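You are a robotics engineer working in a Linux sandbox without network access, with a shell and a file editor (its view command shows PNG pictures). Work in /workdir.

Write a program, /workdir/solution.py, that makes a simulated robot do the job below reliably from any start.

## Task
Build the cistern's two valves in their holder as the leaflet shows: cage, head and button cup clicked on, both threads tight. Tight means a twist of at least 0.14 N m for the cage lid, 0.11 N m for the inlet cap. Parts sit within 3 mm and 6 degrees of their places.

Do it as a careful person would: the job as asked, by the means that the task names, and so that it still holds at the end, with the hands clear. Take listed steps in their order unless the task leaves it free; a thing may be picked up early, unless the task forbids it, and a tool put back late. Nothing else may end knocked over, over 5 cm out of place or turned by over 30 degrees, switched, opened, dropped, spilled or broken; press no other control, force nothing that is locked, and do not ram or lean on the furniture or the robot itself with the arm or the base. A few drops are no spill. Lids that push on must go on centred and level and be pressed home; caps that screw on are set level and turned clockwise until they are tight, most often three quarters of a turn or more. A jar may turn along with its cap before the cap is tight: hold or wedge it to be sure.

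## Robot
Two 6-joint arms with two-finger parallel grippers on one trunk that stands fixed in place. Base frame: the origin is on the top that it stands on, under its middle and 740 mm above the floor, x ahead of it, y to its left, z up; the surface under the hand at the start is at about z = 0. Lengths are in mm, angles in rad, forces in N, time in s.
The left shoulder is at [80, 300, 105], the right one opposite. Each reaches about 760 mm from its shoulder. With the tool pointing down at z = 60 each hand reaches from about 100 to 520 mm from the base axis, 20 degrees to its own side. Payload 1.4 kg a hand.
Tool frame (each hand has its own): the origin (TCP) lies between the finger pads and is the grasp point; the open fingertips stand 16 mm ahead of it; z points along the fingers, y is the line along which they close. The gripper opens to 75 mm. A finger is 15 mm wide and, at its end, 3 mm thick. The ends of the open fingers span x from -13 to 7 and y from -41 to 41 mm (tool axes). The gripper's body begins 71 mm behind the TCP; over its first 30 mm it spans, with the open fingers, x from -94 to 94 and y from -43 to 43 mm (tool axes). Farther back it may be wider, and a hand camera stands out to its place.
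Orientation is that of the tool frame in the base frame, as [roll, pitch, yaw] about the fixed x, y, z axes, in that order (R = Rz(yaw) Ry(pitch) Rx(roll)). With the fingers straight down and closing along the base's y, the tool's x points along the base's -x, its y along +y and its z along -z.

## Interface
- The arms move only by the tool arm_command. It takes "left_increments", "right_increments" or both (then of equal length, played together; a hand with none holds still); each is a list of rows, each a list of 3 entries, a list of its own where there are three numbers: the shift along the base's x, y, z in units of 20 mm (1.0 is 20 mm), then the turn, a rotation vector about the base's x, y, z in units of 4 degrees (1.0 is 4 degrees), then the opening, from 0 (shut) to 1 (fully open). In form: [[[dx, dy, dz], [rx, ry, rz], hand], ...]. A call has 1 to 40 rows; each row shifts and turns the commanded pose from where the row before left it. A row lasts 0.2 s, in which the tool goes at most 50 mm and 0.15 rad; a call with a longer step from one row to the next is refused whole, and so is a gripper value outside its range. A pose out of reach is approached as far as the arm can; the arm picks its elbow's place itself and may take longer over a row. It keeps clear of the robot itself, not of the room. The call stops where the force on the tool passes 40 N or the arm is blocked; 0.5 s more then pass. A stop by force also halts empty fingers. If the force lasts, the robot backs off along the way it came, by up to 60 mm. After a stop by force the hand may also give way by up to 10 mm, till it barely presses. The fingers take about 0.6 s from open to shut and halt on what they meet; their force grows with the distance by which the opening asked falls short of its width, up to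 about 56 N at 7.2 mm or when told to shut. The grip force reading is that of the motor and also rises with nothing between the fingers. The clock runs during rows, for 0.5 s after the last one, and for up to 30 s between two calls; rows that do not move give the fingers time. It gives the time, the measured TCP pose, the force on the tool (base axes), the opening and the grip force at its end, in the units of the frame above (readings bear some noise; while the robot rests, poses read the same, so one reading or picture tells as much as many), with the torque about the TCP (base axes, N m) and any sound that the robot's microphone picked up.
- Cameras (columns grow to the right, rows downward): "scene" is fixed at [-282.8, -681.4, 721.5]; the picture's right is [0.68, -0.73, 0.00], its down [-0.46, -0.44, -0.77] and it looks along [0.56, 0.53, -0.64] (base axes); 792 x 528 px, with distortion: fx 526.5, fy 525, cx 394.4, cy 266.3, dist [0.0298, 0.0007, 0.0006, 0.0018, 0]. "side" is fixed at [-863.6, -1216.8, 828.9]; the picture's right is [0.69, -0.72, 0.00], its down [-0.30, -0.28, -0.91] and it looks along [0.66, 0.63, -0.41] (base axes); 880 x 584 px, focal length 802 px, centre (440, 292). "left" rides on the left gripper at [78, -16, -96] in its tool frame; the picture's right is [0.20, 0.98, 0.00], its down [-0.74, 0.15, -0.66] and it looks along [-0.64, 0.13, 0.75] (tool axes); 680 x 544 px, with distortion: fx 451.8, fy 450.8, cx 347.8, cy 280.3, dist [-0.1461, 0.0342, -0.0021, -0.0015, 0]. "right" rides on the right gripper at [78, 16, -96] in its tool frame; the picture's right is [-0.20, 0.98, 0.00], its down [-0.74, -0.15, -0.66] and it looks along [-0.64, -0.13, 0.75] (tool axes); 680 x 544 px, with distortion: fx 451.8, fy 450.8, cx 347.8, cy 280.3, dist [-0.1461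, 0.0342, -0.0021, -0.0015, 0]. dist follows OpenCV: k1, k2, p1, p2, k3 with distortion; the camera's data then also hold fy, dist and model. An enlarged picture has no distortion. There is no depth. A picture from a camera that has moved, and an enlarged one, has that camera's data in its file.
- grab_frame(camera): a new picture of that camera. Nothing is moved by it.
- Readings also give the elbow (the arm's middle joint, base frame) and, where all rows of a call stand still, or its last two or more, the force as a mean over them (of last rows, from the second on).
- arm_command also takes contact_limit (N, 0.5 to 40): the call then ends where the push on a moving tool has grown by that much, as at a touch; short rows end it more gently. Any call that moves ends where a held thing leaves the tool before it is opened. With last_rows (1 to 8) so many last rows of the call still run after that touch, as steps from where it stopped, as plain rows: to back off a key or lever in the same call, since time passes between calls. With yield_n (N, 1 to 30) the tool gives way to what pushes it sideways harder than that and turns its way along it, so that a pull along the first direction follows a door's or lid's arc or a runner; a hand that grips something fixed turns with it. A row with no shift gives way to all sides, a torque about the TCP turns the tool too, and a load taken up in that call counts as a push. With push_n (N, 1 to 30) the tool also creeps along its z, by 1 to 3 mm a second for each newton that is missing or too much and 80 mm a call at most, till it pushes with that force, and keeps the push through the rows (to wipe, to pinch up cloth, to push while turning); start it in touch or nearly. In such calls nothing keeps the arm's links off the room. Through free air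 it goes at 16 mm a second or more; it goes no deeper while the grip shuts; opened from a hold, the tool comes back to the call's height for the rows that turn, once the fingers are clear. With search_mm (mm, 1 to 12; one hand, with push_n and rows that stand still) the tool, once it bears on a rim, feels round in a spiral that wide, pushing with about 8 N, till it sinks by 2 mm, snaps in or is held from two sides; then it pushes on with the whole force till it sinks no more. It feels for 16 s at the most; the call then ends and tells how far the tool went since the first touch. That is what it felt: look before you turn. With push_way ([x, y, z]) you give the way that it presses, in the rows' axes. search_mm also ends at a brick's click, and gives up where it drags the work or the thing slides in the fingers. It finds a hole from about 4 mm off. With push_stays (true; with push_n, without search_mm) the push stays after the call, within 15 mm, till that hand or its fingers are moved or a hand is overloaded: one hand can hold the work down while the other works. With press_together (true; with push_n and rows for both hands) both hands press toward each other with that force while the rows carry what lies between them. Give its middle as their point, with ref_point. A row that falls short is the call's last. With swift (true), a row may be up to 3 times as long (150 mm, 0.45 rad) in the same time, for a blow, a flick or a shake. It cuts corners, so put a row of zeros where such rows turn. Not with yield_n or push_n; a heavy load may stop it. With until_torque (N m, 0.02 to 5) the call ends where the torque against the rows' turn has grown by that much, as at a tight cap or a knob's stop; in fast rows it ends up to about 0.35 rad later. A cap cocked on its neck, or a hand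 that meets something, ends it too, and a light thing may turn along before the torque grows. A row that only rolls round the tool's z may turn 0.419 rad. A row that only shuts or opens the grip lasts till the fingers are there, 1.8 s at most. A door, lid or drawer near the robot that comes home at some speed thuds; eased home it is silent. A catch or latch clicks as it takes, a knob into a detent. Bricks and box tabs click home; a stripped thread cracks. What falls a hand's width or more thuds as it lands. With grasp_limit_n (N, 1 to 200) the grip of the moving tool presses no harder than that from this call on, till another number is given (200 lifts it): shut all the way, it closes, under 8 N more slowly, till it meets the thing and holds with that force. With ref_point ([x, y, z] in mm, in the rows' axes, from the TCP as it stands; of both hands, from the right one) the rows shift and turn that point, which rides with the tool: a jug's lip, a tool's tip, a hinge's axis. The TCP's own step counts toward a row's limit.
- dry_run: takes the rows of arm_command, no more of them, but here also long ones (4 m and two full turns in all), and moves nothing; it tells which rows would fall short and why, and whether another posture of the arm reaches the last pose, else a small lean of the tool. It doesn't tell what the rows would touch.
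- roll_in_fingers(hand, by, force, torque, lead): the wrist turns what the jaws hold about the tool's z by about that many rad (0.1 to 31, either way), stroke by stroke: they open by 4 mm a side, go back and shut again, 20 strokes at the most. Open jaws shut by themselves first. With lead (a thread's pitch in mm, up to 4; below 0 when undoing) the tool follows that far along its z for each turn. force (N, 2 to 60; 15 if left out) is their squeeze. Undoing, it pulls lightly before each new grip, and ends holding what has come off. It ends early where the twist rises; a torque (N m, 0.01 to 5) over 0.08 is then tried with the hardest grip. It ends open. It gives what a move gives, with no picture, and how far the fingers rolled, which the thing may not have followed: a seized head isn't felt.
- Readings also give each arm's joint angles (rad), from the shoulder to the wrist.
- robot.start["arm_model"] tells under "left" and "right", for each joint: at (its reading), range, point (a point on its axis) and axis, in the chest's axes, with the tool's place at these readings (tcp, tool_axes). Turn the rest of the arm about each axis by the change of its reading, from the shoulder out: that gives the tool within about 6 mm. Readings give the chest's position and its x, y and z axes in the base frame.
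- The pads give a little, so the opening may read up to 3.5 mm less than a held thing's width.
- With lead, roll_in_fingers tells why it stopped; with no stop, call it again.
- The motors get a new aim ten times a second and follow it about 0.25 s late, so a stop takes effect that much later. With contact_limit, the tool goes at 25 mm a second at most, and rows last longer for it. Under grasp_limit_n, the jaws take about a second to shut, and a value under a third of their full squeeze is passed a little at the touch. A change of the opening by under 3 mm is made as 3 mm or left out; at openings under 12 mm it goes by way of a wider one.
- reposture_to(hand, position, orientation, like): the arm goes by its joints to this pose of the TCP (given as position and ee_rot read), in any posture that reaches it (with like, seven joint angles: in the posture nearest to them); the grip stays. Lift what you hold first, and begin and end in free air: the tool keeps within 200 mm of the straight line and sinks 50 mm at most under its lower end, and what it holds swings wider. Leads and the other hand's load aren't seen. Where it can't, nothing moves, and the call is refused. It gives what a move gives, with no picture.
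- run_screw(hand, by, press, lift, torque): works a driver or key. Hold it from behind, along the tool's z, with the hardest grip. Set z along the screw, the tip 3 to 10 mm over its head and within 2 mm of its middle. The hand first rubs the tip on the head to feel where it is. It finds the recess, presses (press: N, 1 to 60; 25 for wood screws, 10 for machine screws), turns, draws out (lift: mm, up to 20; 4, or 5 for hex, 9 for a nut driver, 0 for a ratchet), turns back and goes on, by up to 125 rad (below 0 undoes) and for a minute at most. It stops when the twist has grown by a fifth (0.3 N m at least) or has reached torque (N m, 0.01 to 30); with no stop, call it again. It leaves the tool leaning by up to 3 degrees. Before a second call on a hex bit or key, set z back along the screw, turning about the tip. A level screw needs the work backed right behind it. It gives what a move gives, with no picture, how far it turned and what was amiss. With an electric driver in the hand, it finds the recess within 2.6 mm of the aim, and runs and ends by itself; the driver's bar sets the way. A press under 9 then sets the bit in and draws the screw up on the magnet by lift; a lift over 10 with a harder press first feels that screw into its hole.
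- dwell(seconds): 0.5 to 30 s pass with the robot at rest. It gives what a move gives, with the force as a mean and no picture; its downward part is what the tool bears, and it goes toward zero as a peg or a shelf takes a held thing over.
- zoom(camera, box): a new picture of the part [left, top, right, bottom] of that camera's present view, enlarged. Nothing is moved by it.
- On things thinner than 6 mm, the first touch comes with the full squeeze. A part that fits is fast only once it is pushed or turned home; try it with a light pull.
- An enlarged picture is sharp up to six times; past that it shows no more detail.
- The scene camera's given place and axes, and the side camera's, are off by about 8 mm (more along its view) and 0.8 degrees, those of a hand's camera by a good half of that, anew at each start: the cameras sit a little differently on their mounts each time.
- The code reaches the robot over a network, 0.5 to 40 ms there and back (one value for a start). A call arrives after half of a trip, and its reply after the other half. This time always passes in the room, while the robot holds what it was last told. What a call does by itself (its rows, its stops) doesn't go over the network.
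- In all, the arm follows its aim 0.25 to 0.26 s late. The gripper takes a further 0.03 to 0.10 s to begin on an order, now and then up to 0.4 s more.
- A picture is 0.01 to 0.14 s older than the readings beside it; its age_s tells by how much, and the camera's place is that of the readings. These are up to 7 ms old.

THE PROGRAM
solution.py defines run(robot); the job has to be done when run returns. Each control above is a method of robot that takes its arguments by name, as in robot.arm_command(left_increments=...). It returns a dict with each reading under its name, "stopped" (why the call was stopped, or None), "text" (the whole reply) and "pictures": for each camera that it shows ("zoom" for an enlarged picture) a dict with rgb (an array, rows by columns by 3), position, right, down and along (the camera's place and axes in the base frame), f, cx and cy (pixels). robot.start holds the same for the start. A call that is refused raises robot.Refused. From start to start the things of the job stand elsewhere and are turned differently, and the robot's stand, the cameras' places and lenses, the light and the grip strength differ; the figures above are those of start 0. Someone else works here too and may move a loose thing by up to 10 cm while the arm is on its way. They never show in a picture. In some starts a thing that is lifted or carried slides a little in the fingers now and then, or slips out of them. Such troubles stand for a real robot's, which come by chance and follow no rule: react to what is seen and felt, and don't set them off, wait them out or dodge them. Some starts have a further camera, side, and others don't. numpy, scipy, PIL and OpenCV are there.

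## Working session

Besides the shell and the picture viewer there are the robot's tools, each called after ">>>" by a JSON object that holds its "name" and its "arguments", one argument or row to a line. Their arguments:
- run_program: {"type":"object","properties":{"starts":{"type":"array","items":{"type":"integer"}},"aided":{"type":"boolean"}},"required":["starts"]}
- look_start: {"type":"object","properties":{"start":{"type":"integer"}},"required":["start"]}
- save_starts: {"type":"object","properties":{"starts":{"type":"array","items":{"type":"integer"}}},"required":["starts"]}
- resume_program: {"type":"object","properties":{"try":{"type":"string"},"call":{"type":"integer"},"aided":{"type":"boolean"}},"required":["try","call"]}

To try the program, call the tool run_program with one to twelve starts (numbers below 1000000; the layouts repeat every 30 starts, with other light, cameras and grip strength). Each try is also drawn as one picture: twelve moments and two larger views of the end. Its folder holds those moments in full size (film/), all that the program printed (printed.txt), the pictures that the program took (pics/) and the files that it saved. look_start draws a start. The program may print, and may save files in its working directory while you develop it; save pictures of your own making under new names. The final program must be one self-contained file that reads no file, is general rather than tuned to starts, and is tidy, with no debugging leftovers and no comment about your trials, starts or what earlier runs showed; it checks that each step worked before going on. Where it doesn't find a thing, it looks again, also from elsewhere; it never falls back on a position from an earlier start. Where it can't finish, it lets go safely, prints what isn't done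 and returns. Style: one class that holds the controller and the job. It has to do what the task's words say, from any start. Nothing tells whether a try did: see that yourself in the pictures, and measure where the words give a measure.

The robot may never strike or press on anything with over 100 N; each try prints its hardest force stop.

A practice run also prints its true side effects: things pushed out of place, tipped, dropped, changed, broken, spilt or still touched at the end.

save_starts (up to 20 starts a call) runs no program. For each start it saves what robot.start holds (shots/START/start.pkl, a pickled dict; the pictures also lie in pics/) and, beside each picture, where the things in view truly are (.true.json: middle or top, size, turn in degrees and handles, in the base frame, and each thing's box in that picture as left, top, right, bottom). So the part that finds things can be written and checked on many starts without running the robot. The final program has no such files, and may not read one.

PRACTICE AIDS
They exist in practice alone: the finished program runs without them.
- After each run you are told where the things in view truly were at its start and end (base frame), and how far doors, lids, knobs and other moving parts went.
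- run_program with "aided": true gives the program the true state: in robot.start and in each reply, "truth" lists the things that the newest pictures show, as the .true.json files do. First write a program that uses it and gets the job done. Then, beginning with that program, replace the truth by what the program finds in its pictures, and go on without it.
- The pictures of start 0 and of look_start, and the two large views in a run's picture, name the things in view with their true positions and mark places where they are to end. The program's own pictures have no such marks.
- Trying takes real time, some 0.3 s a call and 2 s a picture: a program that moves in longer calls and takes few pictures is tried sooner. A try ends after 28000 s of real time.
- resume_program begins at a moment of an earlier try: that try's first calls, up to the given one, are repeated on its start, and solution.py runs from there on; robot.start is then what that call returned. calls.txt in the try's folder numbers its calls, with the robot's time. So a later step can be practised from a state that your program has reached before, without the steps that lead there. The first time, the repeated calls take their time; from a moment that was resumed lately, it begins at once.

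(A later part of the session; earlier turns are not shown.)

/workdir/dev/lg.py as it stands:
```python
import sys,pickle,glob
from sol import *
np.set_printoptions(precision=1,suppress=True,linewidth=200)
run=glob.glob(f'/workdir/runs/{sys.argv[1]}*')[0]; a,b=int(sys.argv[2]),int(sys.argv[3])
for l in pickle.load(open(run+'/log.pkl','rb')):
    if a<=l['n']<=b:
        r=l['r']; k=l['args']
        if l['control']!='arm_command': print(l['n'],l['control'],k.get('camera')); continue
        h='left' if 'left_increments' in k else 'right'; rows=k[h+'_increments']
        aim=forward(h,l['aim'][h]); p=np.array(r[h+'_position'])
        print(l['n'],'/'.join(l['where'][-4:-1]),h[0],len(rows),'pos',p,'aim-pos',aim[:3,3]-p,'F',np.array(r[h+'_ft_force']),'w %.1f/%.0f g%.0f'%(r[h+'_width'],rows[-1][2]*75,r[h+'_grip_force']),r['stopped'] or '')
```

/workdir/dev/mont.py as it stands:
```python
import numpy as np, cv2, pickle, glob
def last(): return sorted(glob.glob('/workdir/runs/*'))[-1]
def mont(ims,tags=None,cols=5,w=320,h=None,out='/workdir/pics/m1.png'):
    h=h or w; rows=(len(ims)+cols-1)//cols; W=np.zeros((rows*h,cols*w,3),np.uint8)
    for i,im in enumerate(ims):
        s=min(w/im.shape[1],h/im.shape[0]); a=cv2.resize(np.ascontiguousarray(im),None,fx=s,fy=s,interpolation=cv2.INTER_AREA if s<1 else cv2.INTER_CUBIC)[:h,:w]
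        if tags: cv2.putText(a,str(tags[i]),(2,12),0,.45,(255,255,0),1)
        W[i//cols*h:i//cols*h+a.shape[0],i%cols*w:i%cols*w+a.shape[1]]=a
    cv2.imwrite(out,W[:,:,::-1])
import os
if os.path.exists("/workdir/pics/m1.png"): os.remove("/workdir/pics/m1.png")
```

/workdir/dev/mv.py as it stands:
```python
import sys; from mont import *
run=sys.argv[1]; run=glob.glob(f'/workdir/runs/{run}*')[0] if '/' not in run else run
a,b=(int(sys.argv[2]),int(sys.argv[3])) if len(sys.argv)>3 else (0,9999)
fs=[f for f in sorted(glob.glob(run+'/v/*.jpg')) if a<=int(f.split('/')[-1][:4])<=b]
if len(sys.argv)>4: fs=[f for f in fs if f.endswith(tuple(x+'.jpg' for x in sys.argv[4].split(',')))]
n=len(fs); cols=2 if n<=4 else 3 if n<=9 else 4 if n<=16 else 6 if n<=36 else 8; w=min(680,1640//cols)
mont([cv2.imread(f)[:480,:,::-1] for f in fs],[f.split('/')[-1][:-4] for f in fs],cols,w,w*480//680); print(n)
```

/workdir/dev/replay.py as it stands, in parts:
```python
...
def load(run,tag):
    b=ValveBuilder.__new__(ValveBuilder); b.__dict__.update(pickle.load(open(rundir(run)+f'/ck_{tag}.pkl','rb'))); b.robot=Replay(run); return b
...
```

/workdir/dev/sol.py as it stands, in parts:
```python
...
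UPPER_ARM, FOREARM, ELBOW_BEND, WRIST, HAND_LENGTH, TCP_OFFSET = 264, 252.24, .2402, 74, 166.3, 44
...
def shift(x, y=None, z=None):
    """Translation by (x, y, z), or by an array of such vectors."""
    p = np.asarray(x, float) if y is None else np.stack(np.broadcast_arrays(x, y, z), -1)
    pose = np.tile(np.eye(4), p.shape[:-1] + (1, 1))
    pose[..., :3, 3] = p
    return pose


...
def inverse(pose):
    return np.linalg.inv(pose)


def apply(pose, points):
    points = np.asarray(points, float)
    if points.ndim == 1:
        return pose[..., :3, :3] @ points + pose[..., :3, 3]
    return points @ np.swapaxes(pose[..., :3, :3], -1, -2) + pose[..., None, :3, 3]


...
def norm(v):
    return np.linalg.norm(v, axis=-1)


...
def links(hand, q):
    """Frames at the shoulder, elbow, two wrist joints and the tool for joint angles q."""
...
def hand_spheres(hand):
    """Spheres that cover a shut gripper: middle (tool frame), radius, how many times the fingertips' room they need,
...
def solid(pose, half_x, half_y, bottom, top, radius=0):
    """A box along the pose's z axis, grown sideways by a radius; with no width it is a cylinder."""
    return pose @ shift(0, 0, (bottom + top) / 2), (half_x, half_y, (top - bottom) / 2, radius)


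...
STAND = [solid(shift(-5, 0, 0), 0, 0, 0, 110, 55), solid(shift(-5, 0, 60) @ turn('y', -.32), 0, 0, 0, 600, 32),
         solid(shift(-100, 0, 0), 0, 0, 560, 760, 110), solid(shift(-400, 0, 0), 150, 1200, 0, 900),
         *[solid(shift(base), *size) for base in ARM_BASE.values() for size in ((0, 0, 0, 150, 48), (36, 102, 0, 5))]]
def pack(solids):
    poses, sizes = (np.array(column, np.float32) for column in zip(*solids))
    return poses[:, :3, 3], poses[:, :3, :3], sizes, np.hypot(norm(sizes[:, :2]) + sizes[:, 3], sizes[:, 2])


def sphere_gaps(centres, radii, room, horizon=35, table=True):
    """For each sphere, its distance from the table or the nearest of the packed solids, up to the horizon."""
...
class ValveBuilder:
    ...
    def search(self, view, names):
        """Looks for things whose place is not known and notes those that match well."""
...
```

```bash
cd /workdir/dev; export OMP_NUM_THREADS=1; cat > t42.py <<'EOF'
from replay import *
import collections,re,itertools
D=pickle.load(open('/workdir/runs/042_start4/dry.pkl','rb'))
q=np.array([d[0] for d in D]); t=[d[1] for d in D]
bad=np.array([("robot's body" in x and 'no clear' in x) for x in t]); ok=np.array([('every row' in x or 'another posture' in x) for x in t])
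fr=links('left',q)
own=hand_spheres('left')
m=apply(fr[4],own[:,:3]+52*own[:,5:]*(0,1,0)); r=own[:,3]
groups={'fing':np.flatnonzero(own[:,5]!=0),'body':np.flatnonzero((own[:,5]==0)&(own[:,2]==-79)),'cam':np.array([len(own)-3]),'back':np.array([len(own)-2,len(own)-1])}
sol_={'col':[solid(shift(60,300,0),0,0,0,150,48)],'plate':[solid(shift(60,300,0),36,102,0,5)],'pole':STAND[:2]}
F={}
for g,ix in groups.items():
    for s,v in sol_.items():
        F[g,s]=sphere_gaps(m[:,ix],r[ix],pack(v),200,table=False).min(1)
    near=apply(inverse(fr[0]),m[:,ix]); near[...,2]-=np.clip(near[...,2],0,UPPER_ARM)
    F[g,'upper']=(norm(near)-r[ix]-45).min(1)
keys=list(F)
print(' '.join('%9s'%(a+'-'+b[:3]) for a,b in keys))
for i in np.flatnonzero(bad): print(' '.join('%9d'%F[k][i] for k in keys),re.search(r'short by (\S+)',t[i]).group(1))
print()
for j in (0,3,10,30): print(' '.join('%9d'%np.sort(F[k][ok])[j] for k in keys))
print([t[i] for i in np.flatnonzero(bad)[[3,6,10]]])
EOF
python t42.py 2>&1 | cut -c1-1030
```

```text
 fing-col  fing-pla  fing-pol  fing-upp  body-col  body-pla  body-pol  body-upp   cam-col   cam-pla   cam-pol   cam-upp  back-col  back-pla  back-pol  back-upp
      100       168       200        93        76       171       200        77         2       121       200         4        88       200       200        96 5.0
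       98        48       200       103        80        44       200        77         4        65       200         0        90        79       200        75 109.0
      117       109       200       107        93       102       200        82        26        37       200        24        93       125       200        82 87.0
       36        89       175        20        16       128       176        14        83       142        97        82        36       164       200        43 16.0
      112       170       200       114        84       158       200        83        16        98       200        11        77       174       200        75 4.0
      200       200        14       214       200       200         8       196       200       200        38       148       200       200        28       195 12.0
       20        52       200         4        17       113       200         9        62       168       200        68        45       132       200        44 24.0
       98       126       200        89        72       109       193        59         3        87       200         3        60       120       157        51 18.0
      158       198         3       156       132       188        23       132       116       103        62        99       125       200        55       128 10.0
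       34        35       200        46        23        25       200        16        91       187       200        29        34        50       200        16 83.0
       40       109       200        26        15       126       200        12        68       148       127        79        30       162       200        37 6.0
       61        74       200        58        34        82       200        25         2       106       200         4        29       113       200        20 88.0
       16        35       200         5        22        92       200         7        51       150       200        46        55       118       200        39 16.0
      114       101       200       100        84       103       200        67         4        35       200         7        56       133       200        54 48.0
       60        46        78        58        27        55       152        22        48       183       176        25        20        87       174         6 3.0
       59        49       200        55        50        53       200        40       104       200       200        88        51        92       200        39 19.0
       22        11       200        13        29        15       200        13        70       180       200        29        62        55       200        47 10.0
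       21        43       200        12        38       115       200        29        21       153       200        13        71       131       200        64 142.0
      107        78       129       106        88        56       103        82         7        72       200         0        97        76        68        81 21.0
       30        33       157        14        35       106       153        22        98       125        78        90        64       129       181        55 16.0
      200       200        10       214       193       200         1       184       136       153        96       127       165       200        31       165 3.0
       76        47       200        74        66        55       200        55        49       133       200        44        89        79       200        73 41.0
       87        56        18        85        66        56        24        56         4        80       185         3        69        82        61        53 140.0
       99       121       121        97        66       122       175        64        14        90       154        15        47       154       200        49 55.0
       18        47       189         8        17        99       200         3        28        46       200        27        45       131       200        35 21.0
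      104       153       200        97        70       148       200        67         8        94       200         8        56       171       200        59 30.0
       59        69       200        58        28        73       200        22         2       119       200         5        21        96       200         7 94.0
       25        76       133        24         0        91       124         4        44       185       200         8        16       129       148        21 7.0
      102       157       200       103        75       161       200        80        24        81       200         8        75       187       200        82 20.0
       57        48       137        47        46        75       120        32       133       104        39       119        53       111       132        47 5.0
      103       116       200       101        71       106       200        69        14        75       200        13        55       134       200        53 150.0
      200       200       138       284       200       200       105       261       200       200       132       379       200       200        49       242 15.0
       23        40       200        15        15        80       200         2        44        52       200        44        39       110       200        32 85.0

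        3        27         3         9         6        31         6         7         3        22         1         0        13        64        15         4
       17        41        11        16        13        54        13        13        11        34         9         6        18        84        27        19
       35        59        22        29        25        69        26        19        16        49        23        11        27        96        43        27
       51        76        36        46        39        90        53        35        30        76        56        22        44       119        72        44
["left hand would fall short: row 1 (row 1: the arm would meet the robot's body; short by 16.0 mm and 0.052 rad; no clear posture reaches the last pose from here; it does with the tool turned by [-0.105, 0.192, -0.122] rad about the base axes)", "left hand would fall short: row 1 (row 1: the arm would meet the robot's body; short by 24.0 mm and 0.175 rad; no clear posture reaches the last pose from here; it does with the tool turned by [-0.244, 0.087, -0.035] rad about the base axes)", "left hand would fall short: row 1 (row 1: the arm would meet the robot's body; short by 6.0 mm and 0.035 rad; no clear posture reaches the last pose from here; it does with the tool turned by [-0.175, -0.192, -0.052] rad about the base axes)"]
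```

```bash
cd /workdir; for r in 041_start2 041_start3; do echo == $r; sed -n '/CHECKPOINT height ring/,$p' runs/$r/out.txt | head -48 | cut -c1-150; done; grep -l "plan flush seal" runs/03*/out.txt runs/02*/out.txt
```

```text
== 041_start2
222 CHECKPOINT height ring t269 c32
222 plan flush seal cost 2.4 right h12 t45 open 43 rest None
229 gripped 11.70 18.60 13.20
231  held r 0.77 dg 1.4d 0.4 
234  held r 0.83 lz 0.77 dg 0.7d 0.5 off 1.3d 0.6 4.4 126.5
240  held r 0.85 lz 0.76 dg 0.2d 0.2 off 0.2d 0.6 -0.0 106.1
241   lower 0 [  1.3   0.1 101.3] 11.70
242   lower 0 [  2.4  -1.1 101.2] 11.70
243   lower 4 [-0.8  0.7 99.4] 12.00
244   lower 3.12 [ 0.3 -0.8 99. ] 12.30
245   lower 7.12 [-0.7 -0.4 95.8] 15.30
246   lower 5.50 [ 2.3 -1.3 94.3] 17.40
247   lower 9.50 [ 0.2 -0.4 93.4] 17.40
248   lower 13.50 [-1.2  0.1 91.7] 17.40
249   lower 12.66 [-0.1  0.2 87.9] 17.40
250   lower 18.26 [-1.6 -1.8 84. ] 17.40
251   lower 23.80 [-2.1 -1.9 82.9] 17.40
252   lower 27.80 [-2.9 -2.2 82.8] 17.40
253   lower 31.80 [-3.5 -2.  82. ] 17.40
254   press 28.30 82.46 [-1.7  2.5 27.7]
255   press 32.30 81.78 [-1.7  0.6 31.8]
257 down 94.32 0.00
261 check None 0.23
261 SETBACK flush seal it is not on its place
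285 SETBACK flush seal it is nowhere to be seen
309 SETBACK flush seal it is nowhere to be seen
333 SETBACK flush seal it is nowhere to be seen
357 SETBACK flush seal it is nowhere to be seen
357 Setback('flush seal')
== 041_start3
258 CHECKPOINT height ring t314 c32
258 plan flush seal cost 2.3 left h12 t45 open 43 rest None
267 gripped 11.90 18.60 9.30
269  held l 0.77 dg 0.4d 0.9 
276  held l 0.82 rz 0.85 dg 0.6d 0.3 off 0.3d -2.0 1.9 128.7
281  held l 0.80 rz 0.88 dg 0.4d 0.2 off 0.3d 0.1 1.3 105.6
284  held l 0.81 rz 0.67 dg 0.1d 0.1 off 0.4d 0.1 0.1 104.0
285   lower 0 [  0.4  -1.1 100.8] 11.90
286   lower 0.00 [ -0.1  -2.  100.2] 11.90
287   lower 4.00 [ 0.5  1.5 97.3] 12.10
288   lower 2.55 [-1.8 -2.8 97.5] 11.90
289   lower 6.55 [-0.4 -0.6 95.4] 13.00
290   lower 5.49 [-0.3 -2.6 92.8] 16.90
291   lower 11.65 [-1.   0.5 87.4] 17.60
292 TEXT stopped in row 5 (left hand): the arm was blocked; the commanded pose is now the measured one
292   lower 16.49 [-1.1 -7.1 96. ] 17.60
293 TEXT stopped in row 17 (left hand): the arm was blocked; the commanded pose is now the measured one
293   lower 20.49 [-1.2 -8.  94.1] 17.60
294 TEXT stopped in row 18 (left hand): the arm was blocked; the commanded pose is now the measured one
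294   lower 19.51 [-1.1 -7.4 93.3] 17.60
295 TEXT stopped in row 20 (left hand): the arm was blocked; the commanded pose is now the measured one
295   lower 23.51 [-1.1 -7.4 92.7] 17.60
296 TEXT stopped in row 23 (left hand): the arm was blocked; the commanded pose is now the measured one
296   lower 27.51 [ -0.9 -12.6  96.3] 17.60
297 TEXT stopped in row 22 (left hand): the arm was blocked; the commanded pose is now the measured one
297   lower 31.51 [-0.8 -7.2 92.6] 17.60
298 TEXT stopped in row 22 (left hand): the arm was blocked; the commanded pose is now the measured one
298   lower 28 [-1.3 -9.3 93.7] 17.60
299 TEXT stopped in row 22 (left hand): the arm was blocked; the commanded pose is now the measured one
299   press 32.50 93.34 [1.2 0.  1.9]
301 down 89.22 0.00
305 check 0.52 0.45
305   off deg[-1.7  3.9 -0. ] mm[-1.3 -0.9 94.4]
305 SETBACK flush seal it is not right down
305 plan flush seal cost 1.1 left h12 t65 open 43 rest None
324 gripped 41.40 18.60 10.70
326 forget flush seal
326 SETBACK flush seal the fingers missed it
350 SETBACK flush seal it is nowhere to be seen
374 SETBACK flush seal it is nowhere to be seen
398 SETBACK flush seal it is nowhere to be seen
398 Setback('flush seal')
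runs/030_start1/out.txt
runs/031_start1/out.txt
runs/033_start1/out.txt
runs/034_start1/out.txt
runs/035_start1/out.txt
runs/020_start0/out.txt
runs/020_start1/out.txt
runs/021_start0/out.txt
runs/022_start0/out.txt
runs/022_start1/out.txt
runs/023_start1/out.txt
runs/024_start1/out.txt
runs/025_start1/out.txt
runs/026_start1/out.txt
runs/027_start1/out.txt
runs/028_start1/out.txt
runs/029_start1/out.txt
```

```bash
cd /workdir; for r in 029_start1 030_start1 031_start1; do echo == $r; sed -n '/plan flush seal/,/CHECKPOINT flush seal/p' runs/$r/out.txt | head -34 | cut -c1-120; done; cd dev; python lg.py 041_start3 284 294 | cut -c1-220; python mv.py 041_start2 259 261
```

```text
== 029_start1
221 plan flush seal cost 4.2 right h11 t25 open 43 rest None
227 gripped 19.70 18.60 17.90
229 gripped 17.00 18.60 1.70
231  held r 0.73 dg 2.4d 5.4 
234  held r 0.79 lz 0.79 dg 3.3d 7.5 off 2.6d 1.7 -0.0 121.2
237  held r 0.83 lz 0.82 dg 0.6d 1.9 off 0.7d -0.2 -0.7 103.9
238   lower 0 [  1.2   1.1 100.2] 16.80
239   lower 0 [ 1.2  2.7 98.5] 16.80
240   lower 0 [ 1.2  4.5 97. ] 16.80
241   lower 0 [ 2.   4.8 96. ] 16.80
242   lower 4 [ 1.2  3.  93.8] 16.80
243   lower 0 [ 2.2  9.3 85.2] 16.80
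244   lower 0 [ 1.5 11.8 78. ] 16.80
245   lower 0 [ 1.2 14.2 72.3] 16.80
246   lower 0 [ 1.6 16.  68.9] 17.00
247   lower 0 [ 2.3 16.4 67.2] 17.00
248   lower 0 [ 1.2 16.1 64.5] 17.00
249   lower 0 [-0.1 12.5 58.1] 16.80
250   lower 0 [ 1.5 14.6 54.5] 16.80
251   lower 0 [ 1.5 15.  53.3] 16.80
252   lower 4 [ 0.8 11.5 52.9] 16.80
253   lower 0 [ 0.5 15.7 50.1] 16.80
254   lower 0 [ 1.4 16.4 48.4] 16.80
255   lower 0 [ 1.3 16.9 47.8] 16.80
256   lower 4 [ 1.3 14.2 47.5] 16.80
257   lower 8 [ 1.3 13.2 46.5] 16.80
258   lower 0 [ 1.4 18.4 46.1] 16.80
259   lower 4 [ 1.  14.8 45.7] 16.80
260   lower 8 [ 0.8 13.8 44.8] 16.80
261   lower 0 [ 1.2 18.7 45.2] 16.80
262   lower 4 [ 1.3 15.5 44.7] 16.80
263   lower 8 [ 0.7 14.6 43.7] 16.80
264   lower 12 [ 1.  13.2 43.1] 16.80
265   lower 0 [ 0.1 20.3 43.9] 16.80
== 030_start1
221 plan flush seal cost 3.1 right h12 t25 open 43 rest None
227 gripped 15.10 18.60 6.80
229  held r 0.81 dg 1.2d 0.9 
232  held r 0.85 lz 0.78 dg 0.6d 1.3 off 0.6d -0.5 -0.7 129.4
235  held r 0.81 lz 0.78 dg 0.3d 0.2 off 0.3d 0.3 0.3 105.5
236   lower 0 [  0.4  -0.1 100.3] 15.30
237   lower 0 [ 0.1  0.2 99.4] 16.80
238   lower 4 [ 0.9 -0.2 98.8] 16.80
241 down 95.94 96.00
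245 check 0.77 0.80
245   off deg[-0.3 -0.9 -0. ] mm[-1.  -0.4 95.7]
245 SETBACK flush seal it is not right down
245 plan flush seal cost 0.9 right h12 t45 open 43 rest None
251 gripped 17.80 18.60 10.10
253  held r 0.85 dg 0.8d 0.8 
256  held r 0.85 lz 0.79 dg 0.3d 0.1 off 0.3d -1.5 -2.7 126.0
264  held r 0.83 lz 0.82 dg 0.3d 0.7 off 3.1d 9.9 2.1 115.5
272  held r 0.86 lz 0.80 dg 0.1d 0.7 off 3.5d 11.5 4.0 115.2
280  held r 0.84 lz 0.81 dg 0.1d 0.0 off 3.8d 12.1 4.8 115.1
281   lower 0 [  4.   15.9 114. ] 17.80
284  held r 0.84 lz 0.81 dg 1.2d 2.1 off 3.7d 12.8 4.3 114.4
292  held r 0.83 lz 0.81 dg 0.6d 0.0 off 3.4d 12.8 4.0 114.1
300  held r 0.84 lz 0.81 dg 0.1d 0.1 off 3.7d 12.1 4.6 114.3
308  held r 0.83 lz 0.82 dg 0.1d 0.1 off 3.6d 12.9 4.3 114.0
309   lower 0 [  3.9  17.9 112.8] 17.60
312  held r 0.84 lz 0.81 dg 0.1d 0.1 off 2.8d 11.7 4.8 113.7
320  held r 0.84 lz 0.81 dg 0.1d 0.1 off 3.5d 11.8 4.5 113.5
328  held r 0.84 lz 0.80 dg 0.1d 0.1 off 3.4d 11.5 3.3 113.5
336  held r 0.85 lz 0.80 dg 0.0d 0.2 off 3.2d 11.2 3.4 113.5
337   lower 0 [  4.2  14.3 112.7] 17.60
338 SETBACK flush seal it does not go on
338 Setback('flush seal')
== 031_start1
221 plan flush seal cost 3.1 right h12 t25 open 43 rest None
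229 gripped 15.10 18.60 10.00
231  held r 0.81 dg 1.2d 0.5 
234  held r 0.83 lz 0.81 dg 0.3d 1.0 off 0.9d 0.0 -0.4 130.1
237  held r 0.81 lz 0.78 dg 0.3d 0.2 off 0.5d -0.7 0.0 105.0
238   lower 0 [-0.1 -0.2 99.9] 17.40
239   lower 0 [ 0.2  0.7 99.6] 17.60
240   lower 4 [-0.4  0.2 99.1] 17.60
243 down 96.23 96.00
243 CHECKPOINT engaged t301 c2
246 push 96.61 [-0.2  0.4 97.5] [-1.7 -0.4 -1.4]
248 push 93.61 [-0.3  0.8 95. ] [-0.2 -0.2  1. ]
250 push 90.61 [-0.3  1.1 95. ] [0.3 0.4 3.4]
252 push 86.61 [ 0.2  1.4 94.9] [ 0.8 -0.8  4.1]
254 push 81.61 [-0.2  3.  94.4] [-1.2  0.   6.6]
256 push 76.61 [-0.3  4.5 94.5] [-1.5 -1.1  8.2]
258 push 66.61 [ 0.1  7.8 93.4] [-3.5  0.   9.7]
260 push 56.61 [-0.2 24.  77.7] [1.8 0.3 4.3]
262 push 46.61 [ 1.  27.1 69.8] [1.  0.8 5.4]
264 push 36.61 [ 1.8 30.8 63.1] [-0.6  1.5  4.9]
264 Traceback (most recent call last):
  File "solution.py", line 1971, in guarded
    try: f()
         ~^^
  File "solution.py", line 1988, in <lambda>
    guarded(b,lambda:b.build_in('flush seal'))
                     ~~~~~~~~~~^^^^^^^^^^^^^^
  File "solution.py", line 1907, in build_in
    self.insert()
    ~~~~~~~~~~~^^
  File "solution.py", line 1827, in insert
    self.let_go(hand, min(self.held.width + RELEASE, FULL_OPENING))
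    ~~~~~~~~~~~^^^^^^^^^^^^^^^^^^^^^^^^^^^^^^^^^^^^^^^^^^^^^^^^^^^^
  File "solution.py", line 1985, in let_go
284 zoom right
285 lower/carry_to/glide l 2 pos [ 380.7 -157.7  201.8] aim-pos [-0.5  0.9  0.6] F [ 0.5 -2.5  1.7] w 11.9/0 g10 
286 lower/carry_to/glide l 1 pos [ 380.6 -158.5  201.2] aim-pos [-0.9  1.3 -2.9] F [ 1.7 -2.9  1.5] w 11.9/0 g10 
287 lower/bear_on/press l 3 pos [ 379.6 -155.5  198.2] aim-pos [ -6.9   9.4 -27.5] F [-2.5  3.3  0.4] w 12.1/0 g12 
288 lower/bear_on/press l 3 pos [ 379.4 -159.9  198.6] aim-pos [ -4.1   9.7 -24.7] F [ 1.1 -0.7  2. ] w 11.9/0 g10 
289 lower/bear_on/press l 3 pos [ 379.8 -157.8  196.4] aim-pos [-12.7  19.9 -47.3] F [ 1.  -0.7  6. ] w 13.0/0 g15 
290 lower/bear_on/press l 2 pos [ 380.4 -158.8  193.8] aim-pos [-11.8  18.2 -54.3] F [-3.4  3.2  5.8] w 16.9/0 g15 
291 lower/bear_on/press l 6 pos [ 378.5 -157.   188.4] aim-pos [-25.7  39.6 -94.3] F [ 0.2 -0.2 14. ] w 17.6/0 g18 
292 lower/bear_on/press l 5 pos [ 381.5 -162.5  197.2] aim-pos [ -43.4   66.4 -137.6] F [ 2.  -2.5  2.1] w 17.6/0 g18 stopped in row 5 (left hand): the arm was blocked; the commanded pose is now the measured one
293 lower/bear_on/press l 17 pos [ 382.5 -164.3  195.2] aim-pos [ -53.4   82.1 -133.3] F [ 0.7 -0.3  3.7] w 17.6/0 g19 stopped in row 17 (left hand): the arm was blocked; the commanded pose is now the measured one
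294 lower/bear_on/press l 18 pos [ 381.8 -163.1  194.4] aim-pos [ -52.4   79.9 -144.7] F [-1.1  1.8  2.7] w 17.6/0 g18 stopped in row 18 (left hand): the arm was blocked; the commanded pose is now the measured one
2
```

View /workdir/pics/m1.png

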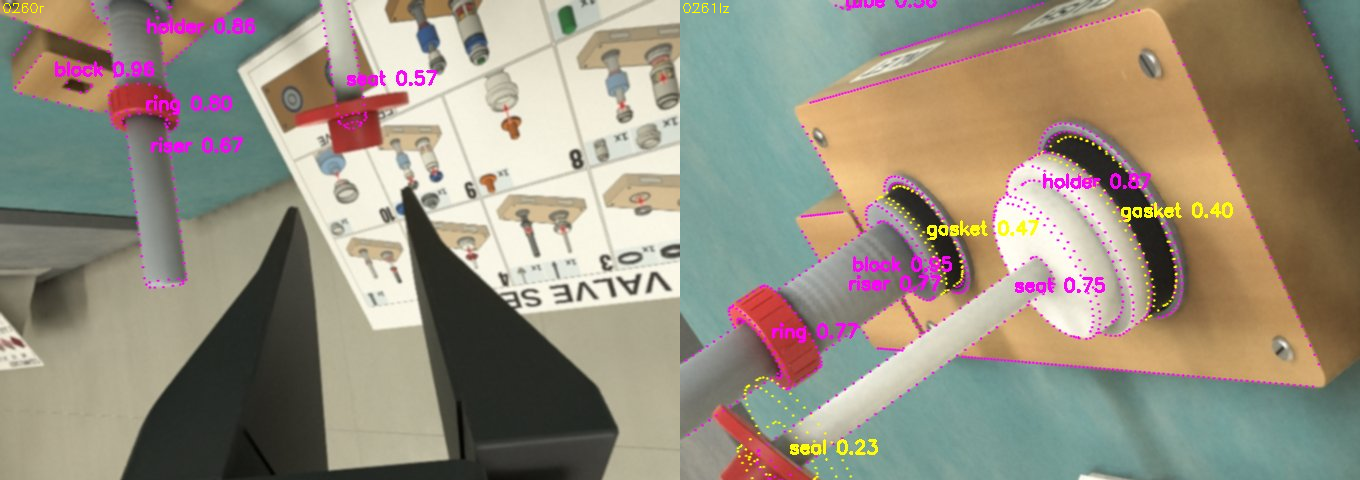

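```bash
cd /workdir; for r in 032_start1 033_start1 034_start1 035_start1; do echo == $r; cat runs/$r/out.txt | sed -n '1,/CHECKPOINT flush seal/p' | head -36 | cut -c1-120; done; cat dev/e_seal.py
```

```text
== 032_start1
245 grip 10 f 8 [-0.6 -1.3 94.9] [-1.2 -0.3  6.5] 17.80 11.90
246 grip 10 f 12 [-0.  -1.9 93.7] [-0.4 -0.2  9.5] 17.80 11.50
247 grip 10 f 16 [ 0.4 -3.1 90.2] [-0.3 -0.3 15. ] 17.80 11.30
248   slide [ 0.8 -2.1 86.6] [-0.4  1.1 15.3] 17.60 10.70
249   slide [ 0.6 -1.8 82.2] [ 0.4 -1.  14.4] 17.60 10.90
250   rest [-0.  -0.2 84.3] [-2.1 -0.5 -1.2] 17.60 11.50
252 grip 35 f 8 [-0.1 -1.1 83.1] [-0.6 -1.1  4.9] 17.20 28.00
253 grip 35 f 12 [-0.1 -1.6 82.5] [ 0.1 -0.6 12.9] 17.20 28.00
254 grip 35 f 16 [ 0.4 -2.5 81.6] [-1.3 -1.  13.7] 17.20 28.20
255 grip 35 f 20 [ 1.4 -3.9 72.8] [ 1.7  1.  14.9] 17.20 28.60
256   slide [ 0.2 -3.8 61. ] [ 1.  -0.4 14.8] 17.20 27.70
257   slide [ 0.5 -4.  49.3] [ 1.3  0.2 14.8] 17.20 28.10
258   rest [ 0.2 -0.5 51.4] [-2.3  1.1 -0.9] 17.20 28.30
260 grip 4 f 8 [ 0.1 -1.4 50.5] [ 0.9 -0.2  7.5] 17.80 7.50
261 grip 4 f 12 [ 0.6 -1.9 49.9] [ 1.4  0.8 11.7] 17.80 7.50
262 grip 4 f 16 [ 0.9 -3.1 48.3] [ 0.6 -0.4 14.8] 17.80 7.50
263 grip 4 f 20 [ 0.7 -4.2 40. ] [ 0.5  1.3 14.3] 17.80 7.50
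264   slide [ 0.9 -3.8 28. ] [ 1.2  0.5 15.3] 17.80 7.70
265   slide [ 0.9 -4.2 16.6] [ 0.9  0.5 15.7] 17.80 8.00
266   rest [-0.3 -0.6 19. ] [ 1.7 -0.2  1.2] 17.80 7.50
== 033_start1
221 plan flush seal cost 5.7 right h12 t0 open 43 rest (array([230.,   0.]), array([0., 0., 1.]))
233 gripped 16.60 18.60 28.90
235  held r 0.73 dg 1.4d 0.7 
237  held r 0.72 dg 0.1d 0.4 
243 plan flush seal cost 2.3 right h12 t45 open 43 rest None
252 gripped 12.20 18.60 30.20
254 forget flush seal
254 SETBACK flush seal the fingers missed it
256 plan flush seal cost 2.5 right h12 t45 open 43 rest None
268 gripped 11.80 18.60 30.80
270 forget flush seal
270 SETBACK flush seal the fingers missed it
270 Setback('flush seal')
== 034_start1
221 plan flush seal cost 5.7 right h12 t0 open 43 rest (array([230.,   0.]), array([0., 0., 1.]))
232 gripped 17.00 18.60 10.00
234  held r 0.84 dg 1.2d 0.6 
236  held r 0.86 dg 0.1d 0.2 
243 plan flush seal cost 2.3 right h12 t45 open 43 rest None
253 gripped 12.20 18.60 9.70
255  held r 0.79 dg 0.3d 0.2 
258  held r 0.83 lz 0.73 dg 0.6d 0.2 off 0.1d 2.2 0.3 127.9
261  held r 0.86 lz 0.76 dg 0.1d 0.4 off 0.2d -0.5 -0.7 105.1
262   lower 0 [  0.8  -0.1 100.1] 12.20
263   lower 0 [ 1.5  1.8 99.4] 12.20
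264   lower 4 [-0.2  0.4 98. ] 11.80
265   lower 8 [-1.1  0.6 95.7] 16.80
266   lower 6.89 [-0.1  1.5 90.5] 17.40
267   lower 11.79 [ 0.6  0.1 83.5] 17.40
268   lower 15.80 [-1.1 -1.1 66.9] 17.40
269   lower 14.95 [-0.7 -1.5 52.1] 17.40
270   lower 15.08 [-0.9 -1.5 37. ] 17.40
271   lower 15.02 [-1.1 -2.  21.1] 17.40
272   lower 14.59 [-0.6 -2.   5.3] 17.40
273   lower 14.19 [-0.7 -2.  -1.3] 17.40
274 TEXT stops so far: 1 | stopped in row 6 (right hand): the arm was blocked; the commanded pose is now the measured on
274 SETBACK flush seal stopped in row 6 (right hand): the arm was blocked; the commanded pose is now the measured one
276 TEXT stops so far: 1
277  held r 0.61 dg 1.8d 0.6 
278 TEXT stops so far: 1
279 TEXT stops so far: 1
281 TEXT stops so far: 1
283  held r 0.75 lz 0.78 dg 1.5d 0.9 off 2.1d -10.6 -2.6 115.1
284 TEXT stops so far: 1
285 TEXT stops so far: 1
286 TEXT stops so far: 1
287 TEXT stops so far: 1
288 TEXT stops so far: 1
289 TEXT stops so far: 1
291  held r 0.79 lz 0.73 dg 0.1d 0.7 off 0.2d 0.1 -0.8 105.1
== 035_start1
221 plan flush seal cost 5.7 right h12 t0 open 43 rest (array([230.,   0.]), array([0., 0., 1.]))
232 gripped 17.00 18.60 10.50
234  held r 0.87 dg 1.1d 0.5 
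236  held r 0.82 dg 0.1d 0.2 
242 plan flush seal cost 2.3 right h12 t45 open 43 rest None
253 gripped 12.20 18.60 10.40
255  held r 0.78 dg 0.3d 0.3 
258  held r 0.82 lz 0.76 dg 0.3d 0.2 off 0.1d 2.7 0.9 127.4
262  held r 0.83 lz 0.76 dg 0.1d 0.8 off 0.3d 0.2 -1.5 104.4
266  held r 0.83 lz 0.75 dg 0.2d 0.1 off 0.5d -0.0 -0.7 105.6
267   lower 0 [  0.4  -0.1 102.6] 12.20
268   lower 0.00 [ 1.2  1.4 99.7] 12.20
269   lower 0.00 [ 2.2  1.9 99.2] 12.20
270   lower 4.00 [-0.  1. 98.] 13.20
271   lower 8.00 [-0.2  0.  95.9] 15.50
272   lower 6.97 [ 1.1  0.2 90.6] 17.40
273   lower 11.79 [ 1.   0.2 85. ] 17.40
274   lower 16.50 [-0.7 -1.8 67.4] 17.40
275   lower 15.20 [-0.5 -2.1 52. ] 17.40
276   lower 15.01 [-0.2 -2.1 38.5] 17.40
277   lower 15.73 [-1.9 -1.3 22.8] 17.40
278   lower 15.41 [-1.6 -2.3  7.7] 17.40
279   lower 15.33 [-1.5 -2.7 -3.1] 17.40
280   press 19.25 -8.46 [ 0.9  0.4 16.5]
281   press 23.25 -11.48 [ 0.8  1.4 24. ]
283 down 0.11 0.00
287 check 0.89 0.78
287   off deg[ 0.1 -0.4 -0. ] mm[ 0.7 -0.9 -0.7]
287 CHECKPOINT flush seal t353 c6
def run(robot):
    s=Dev(robot,STATE); hand='right'
    def job():
        place=unspun(s.place_of('flush seal'),s.held_pose())
        def tr(*a): s.trace(*a,(inverse(place)@s.held_pose())[:3,3],np.array(s.reading[hand+'_ft_force']),s.width(hand),s.reading[hand+'_grip_force'])
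        for grip in (10,35,4):
            s.set_opening(hand,0,grasp_limit_n=grip); h0=s.height_on(place)
            for f in range(8,33,4):
                s.bear_on(place,f); tr('grip',grip,'f',f)
                if s.height_on(place)<h0-4: break
            for k in range(2):
                s.bear_on(place,f-2,shift(0,0,[-3,-6])); tr('  slide')
            s.bear_on(place,0); tr('  rest')
        s.set_opening(hand,24); s.take_view('left',apply(place,(0,0,60))); s.call('dwell',seconds=3); s.take_view('left',apply(place,(0,0,60)))
    guarded(s,job)
```

```bash
cd /workdir; grep -h TEXT runs/041_start4/out.txt | cut -c1-260 | awk 'NR<=6'; echo; sed -n '/CHECKPOINT small gasket/,$p' runs/041_start7/out.txt | head -70 | cut -c1-130
```

```text
33 TEXT the left forearm leant on something, up to 9 N
35 TEXT the right forearm leant on something, up to 10 N
187 TEXT left hand out of reach, approached as far as the arm can: row 5 (row 5: the arm would meet the robot's body; short by 11.0 mm and 0.0 rad)
188 TEXT left hand out of reach, approached as far as the arm can: row 1 (row 1: the arm would meet the robot's body; short by 10.0 mm and 0.017 rad)
189 TEXT left hand out of reach, approached as far as the arm can: row 1 (row 1: the arm would meet the robot's body; short by 8.0 mm and 0.035 rad)
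201 TEXT stopped in row 1 (left hand): the force on the tool passed its limit at 40 N (the readings are from after the stop); the commanded pose is now the measured one

82 CHECKPOINT small gasket t94 c14
82 plan inlet riser cost 6.3 right h71 t-75 open 50 rest (array([ 278., -432.]), array([-0.7, -0.7, -0.1]))
88 gripped 25.10 26.20 33.30
90  held r 0.85 dg 1.6d 1.2 
92  held r 0.86 dg 1.1d 0.7 
98 plan inlet riser cost 1.6 right h67 t65 open 50 rest None
105 gripped 24.90 26.20 33.40
107  held r 0.84 dg 0.7d 1.1 
113  held r 0.76 lz 0.87 dg 0.8d 0.3 off 1.1d -2.9 0.8 53.1
120  held r 0.79 lz 0.84 dg 0.4d 0.2 off 0.1d 1.1 0.8 35.3
125  held r 0.67 lz 0.83 dg 0.2d 0.1 off 0.3d 0.8 0.3 35.9
128  held r 0.70 lz 0.58 dg 0.4d 2.0 off 0.4d -1.3 0.0 24.8
131  held r 0.69 lz 0.53 dg 22.9d 2.9 off 0.4d 1.2 -0.9 22.3
136  held r 0.51 lz -1.00 dg 7.2d 6.0 off 7.2d 2.0 0.0 30.9
137   lower 0 [ 2.3  0.  24.8] 24.90
138   lower 0 [ 1.9  0.  24.8] 24.90
139   lower 4 [ 0.8 -0.5 24. ] 24.90
140   lower 8 [ 0.  -0.5 22.8] 24.90
148   lower 0 [ 1.5 -0.4 24.4] 24.90
149   lower 4 [ 0.5 -0.5 23.9] 24.90
150   lower 8 [-0.  -0.2 23.1] 24.90
158   lower 0 [ 1.2 -1.1 24.5] 24.90
159   lower 0 [ 1.3 -0.8 24.5] 24.90
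160   lower 4 [ 0.2 -0.8 24.1] 24.90
161   lower 8 [-0.3 -0.3 22.9] 24.90
164   lower 0 [ 2.   1.  24.4] 24.90
165   lower 4 [ 0.8 -0.4 23.6] 24.90
166   lower 8 [ 0.1 -0.  22.6] 24.90
174   lower 0 [ 0.1 -0.3 24.3] 24.90
175   lower 4 [-1.4  0.1 23.8] 24.90
176   lower 8 [-2.6  0.4 22.8] 24.90
184   lower 0 [-0.1 -0.8 24.3] 24.90
185   lower 4 [-1.3 -0.3 23.6] 24.90
186   lower 8 [-1.9 -0.4 22.8] 24.90
190  held r 0.40 lz -1.00 dg 0.0d 0.0 off 1.1d -3.5 1.8 34.7
198  held r 0.44 lz 0.30 dg 0.0d 0.0 off 0.4d -1.4 -0.2 34.0
203  held r 0.38 lz 0.48 dg 0.0d 0.0 off 0.1d 0.2 -0.3 35.2
206  held r 0.44 lz -1.00 dg 0.0d 0.0 off 0.1d 0.4 0.1 25.2
207   lower 0 [ 1.   0.1 24.2] 24.90
208   lower 0 [ 1.1 -0.2 24.3] 24.90
209   lower 4 [-0.2  0.9 23.9] 24.90
210   lower 8 [-0.5 -0.5 22.9] 24.90
214   lower 0 [ 1.4 -0.3 24.4] 24.90
215   lower 4 [ 0.  -0.8 23.8] 24.90
216   lower 8 [-0.8 -0.9 22.8] 24.90
224   lower 0 [ 0.6 -0.5 24.4] 24.90
225   lower 0 [ 1.3  0.8 24.1] 24.90
226   lower 4 [ 0.3  0.4 23.9] 24.90
227   lower 8 [-0.5  0.1 23.1] 24.90
231   lower 0 [ 2.   0.2 24. ] 24.90
232   lower 4 [ 0.6 -0.9 23.7] 24.90
233   lower 8 [-0.2 -0.8 22.7] 24.90
237   lower 0 [ 1.8  0.6 24.2] 24.90
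238   lower 4 [ 0.4 -0.3 23.6] 24.90
239   lower 8 [-0.4 -0.5 22.8] 24.90
247   lower 0 [-0.3 -0.4 24.6] 24.90
248   lower 4 [-1.  -0.5 24. ] 24.90
249   lower 8 [-2.3 -0.4 23. ] 24.90
253  held r 0.45 lz -1.00 dg 0.0d 0.0 off 1.4d -6.3 2.7 37.3
261  held r 0.42 lz 0.41 dg 0.0d 0.0 off 0.3d -0.8 0.4 33.9
267  held r 0.41 lz -1.00 dg 0.0d 0.0 off 0.2d -0.7 -0.3 24.9
268   lower 0 [ 0.1 -0.6 24.6] 24.90
269   lower 4 [-1.1  0.1 23.6] 24.90
270   lower 8 [-1.5  0.3 23.1] 24.90
273   lower 0 [ 0.6 -0.  24.2] 24.90
274   lower 4 [-0.6  0.3 23.9] 24.90
275   lower 8 [-1.4  0.2 23. ] 24.90
283   lower 0 [ 0.8 -0.5 24.4] 24.90
284   lower 4 [-0.5  0.2 23.5] 24.90
285   lower 8 [-1.1  0.  22.7] 24.90
```

```bash
cd /workdir/dev; python mv.py 041_start7 112 136
```

```text
12
```

View /workdir/pics/m1.png

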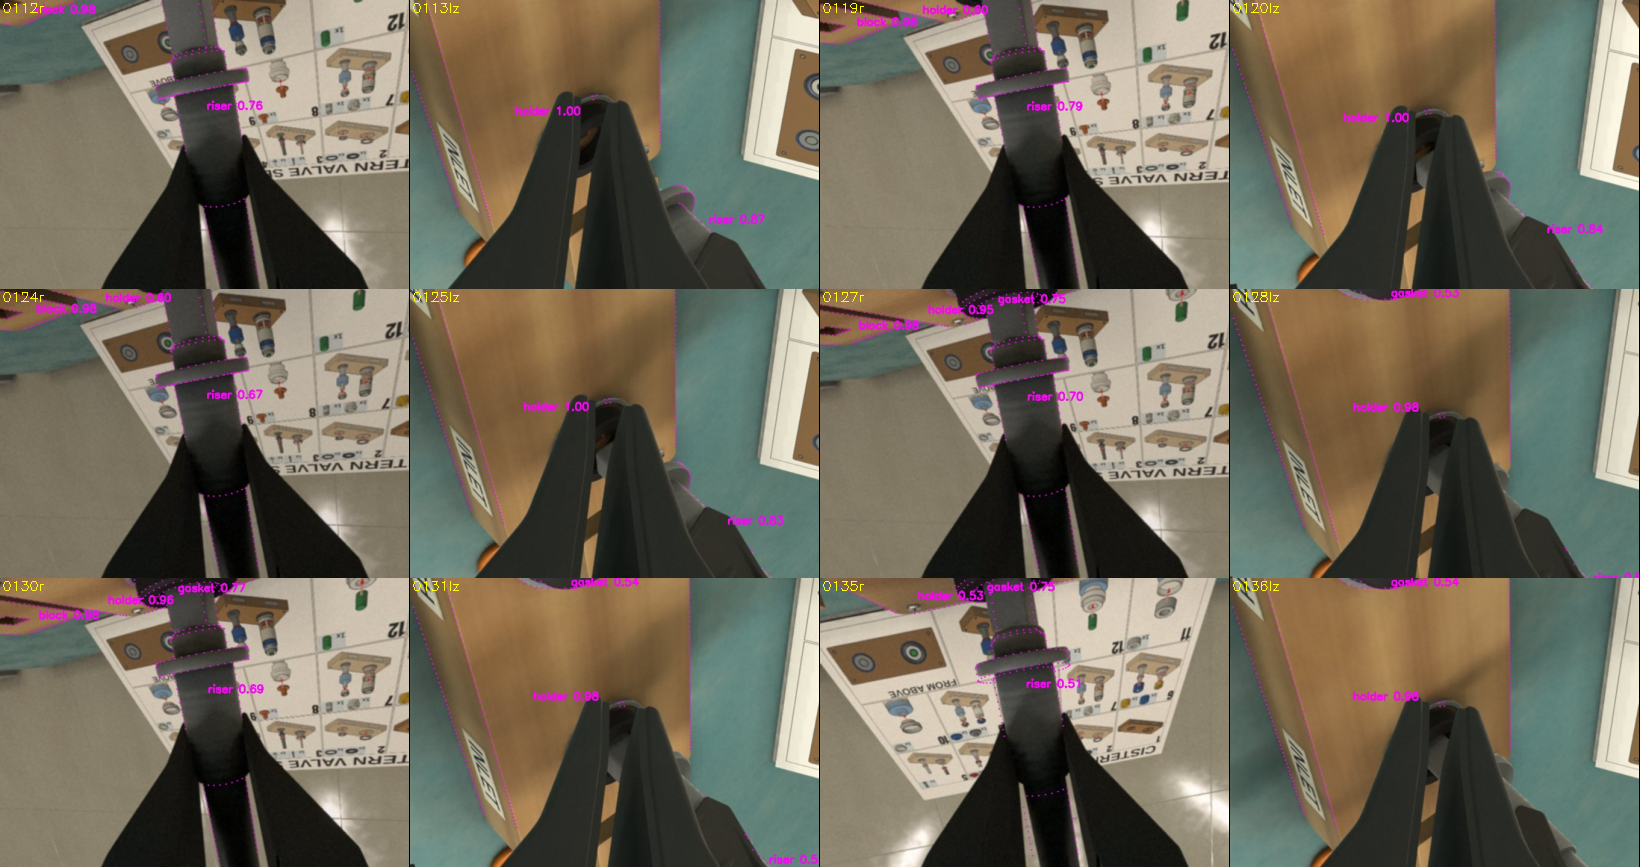

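```bash
cd /workdir/dev; head -30 ../runs/041_start0/out.txt | cut -c1-700; python mv.py 041_start0 1 75
```

```text
59 known float 5 0.95 [441 221  18]; block 6 0.96 [ 405 -396   13]; head 6 0.77 [ 459 -192   19]; block 8 0.99 [416  35  13]; cage 7 0.82 [548  74  60]; tube 6 0.85 [414 117  43]; seal 7 0.92 [330  28   8]; stud 5 0.71 [316  80  15]; diaphragm 8 0.88 [ 312 -376   13]; holder 11 0.99 [ 381 -183   20]; gasket 6 0.93 [ 189 -140    6]; float 5 0.90 [ 269 -275   24]; ring 7 0.86 [ 270 -138    7]; lid 3 0.85 [142   0  14]; cup 4 0.79 [184 283  14]; ring 3 0.75 [245 121  11]; cap 3 0.88 [ 161 -573   15]; seat 2 0.76 [242   9  77] MISSING ['small gasket', 'inlet riser'] leaflet (array([175., -63.]), np.float64(-9.0))
59 CHECKPOINT survey t129 c15
59 plan large gasket cost 0.4 right h11 t25 open 31 rest None
70 gripped 7.00 7.00 11.80
72  held r 0.92 dg 1.2d 3.2 
75  held r 0.89 lz 0.90 dg 0.1d 0.8 off 0.3d -0.4 1.7 30.1
81  held r 0.83 lz 0.80 dg 0.1d 1.0 off 0.2d -0.1 -1.1 5.9
85  held r 0.84 lz 0.84 dg 0.0d 0.2 off 0.1d -0.4 -1.1 6.7
88  held r 0.83 lz 0.82 dg 0.0d 0.1 off 0.0d -0.1 -0.5 6.8
89   lower 0 [ 0.6 -0.7  3. ] 7.00
90   lower 0 [ 0.9 -0.3  1.5] 7.00
91   lower 0 [ 0.9 -0.3  1.5] 7.00
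92   lower 4 [0.5 0.6 0.9] 7.00
93 down 1.95 0.00
97 check 0.88 0.80
97   off deg[-0.2 -0.   0. ] mm[0.6 0.2 2.1]
97 SETBACK large gasket it is not right down
97 plan large gasket cost 0.3 right h11 t25 open 31 rest None
103 gripped 6.50 7.00 13.80
105  held r 0.92 dg 1.0d 2.0 
108  held r 0.90 lz 0.89 dg 0.2d 1.0 off 0.4d 1.3 -1.8 27.8
111  held r 0.86 lz 0.81 dg 0.1d 0.1 off 0.2d 0.6 -0.2 7.5
112   lower 0 [-0.5  0.3  2.3] 6.20
113   lower 0 [-0.3  0.2  1.5] 6.20
114   lower 4 [-1.  -0.2  0.9] 6.20
115 down 2.06 0.00
119 check 0.76 0.84
119   off deg[-0.7  0.  -0. ] mm[-0.4 -0.6  1.6]
119 CHECKPOINT large gasket t184 c22
143 SETBACK small gasket it is nowhere to be seen
34
```

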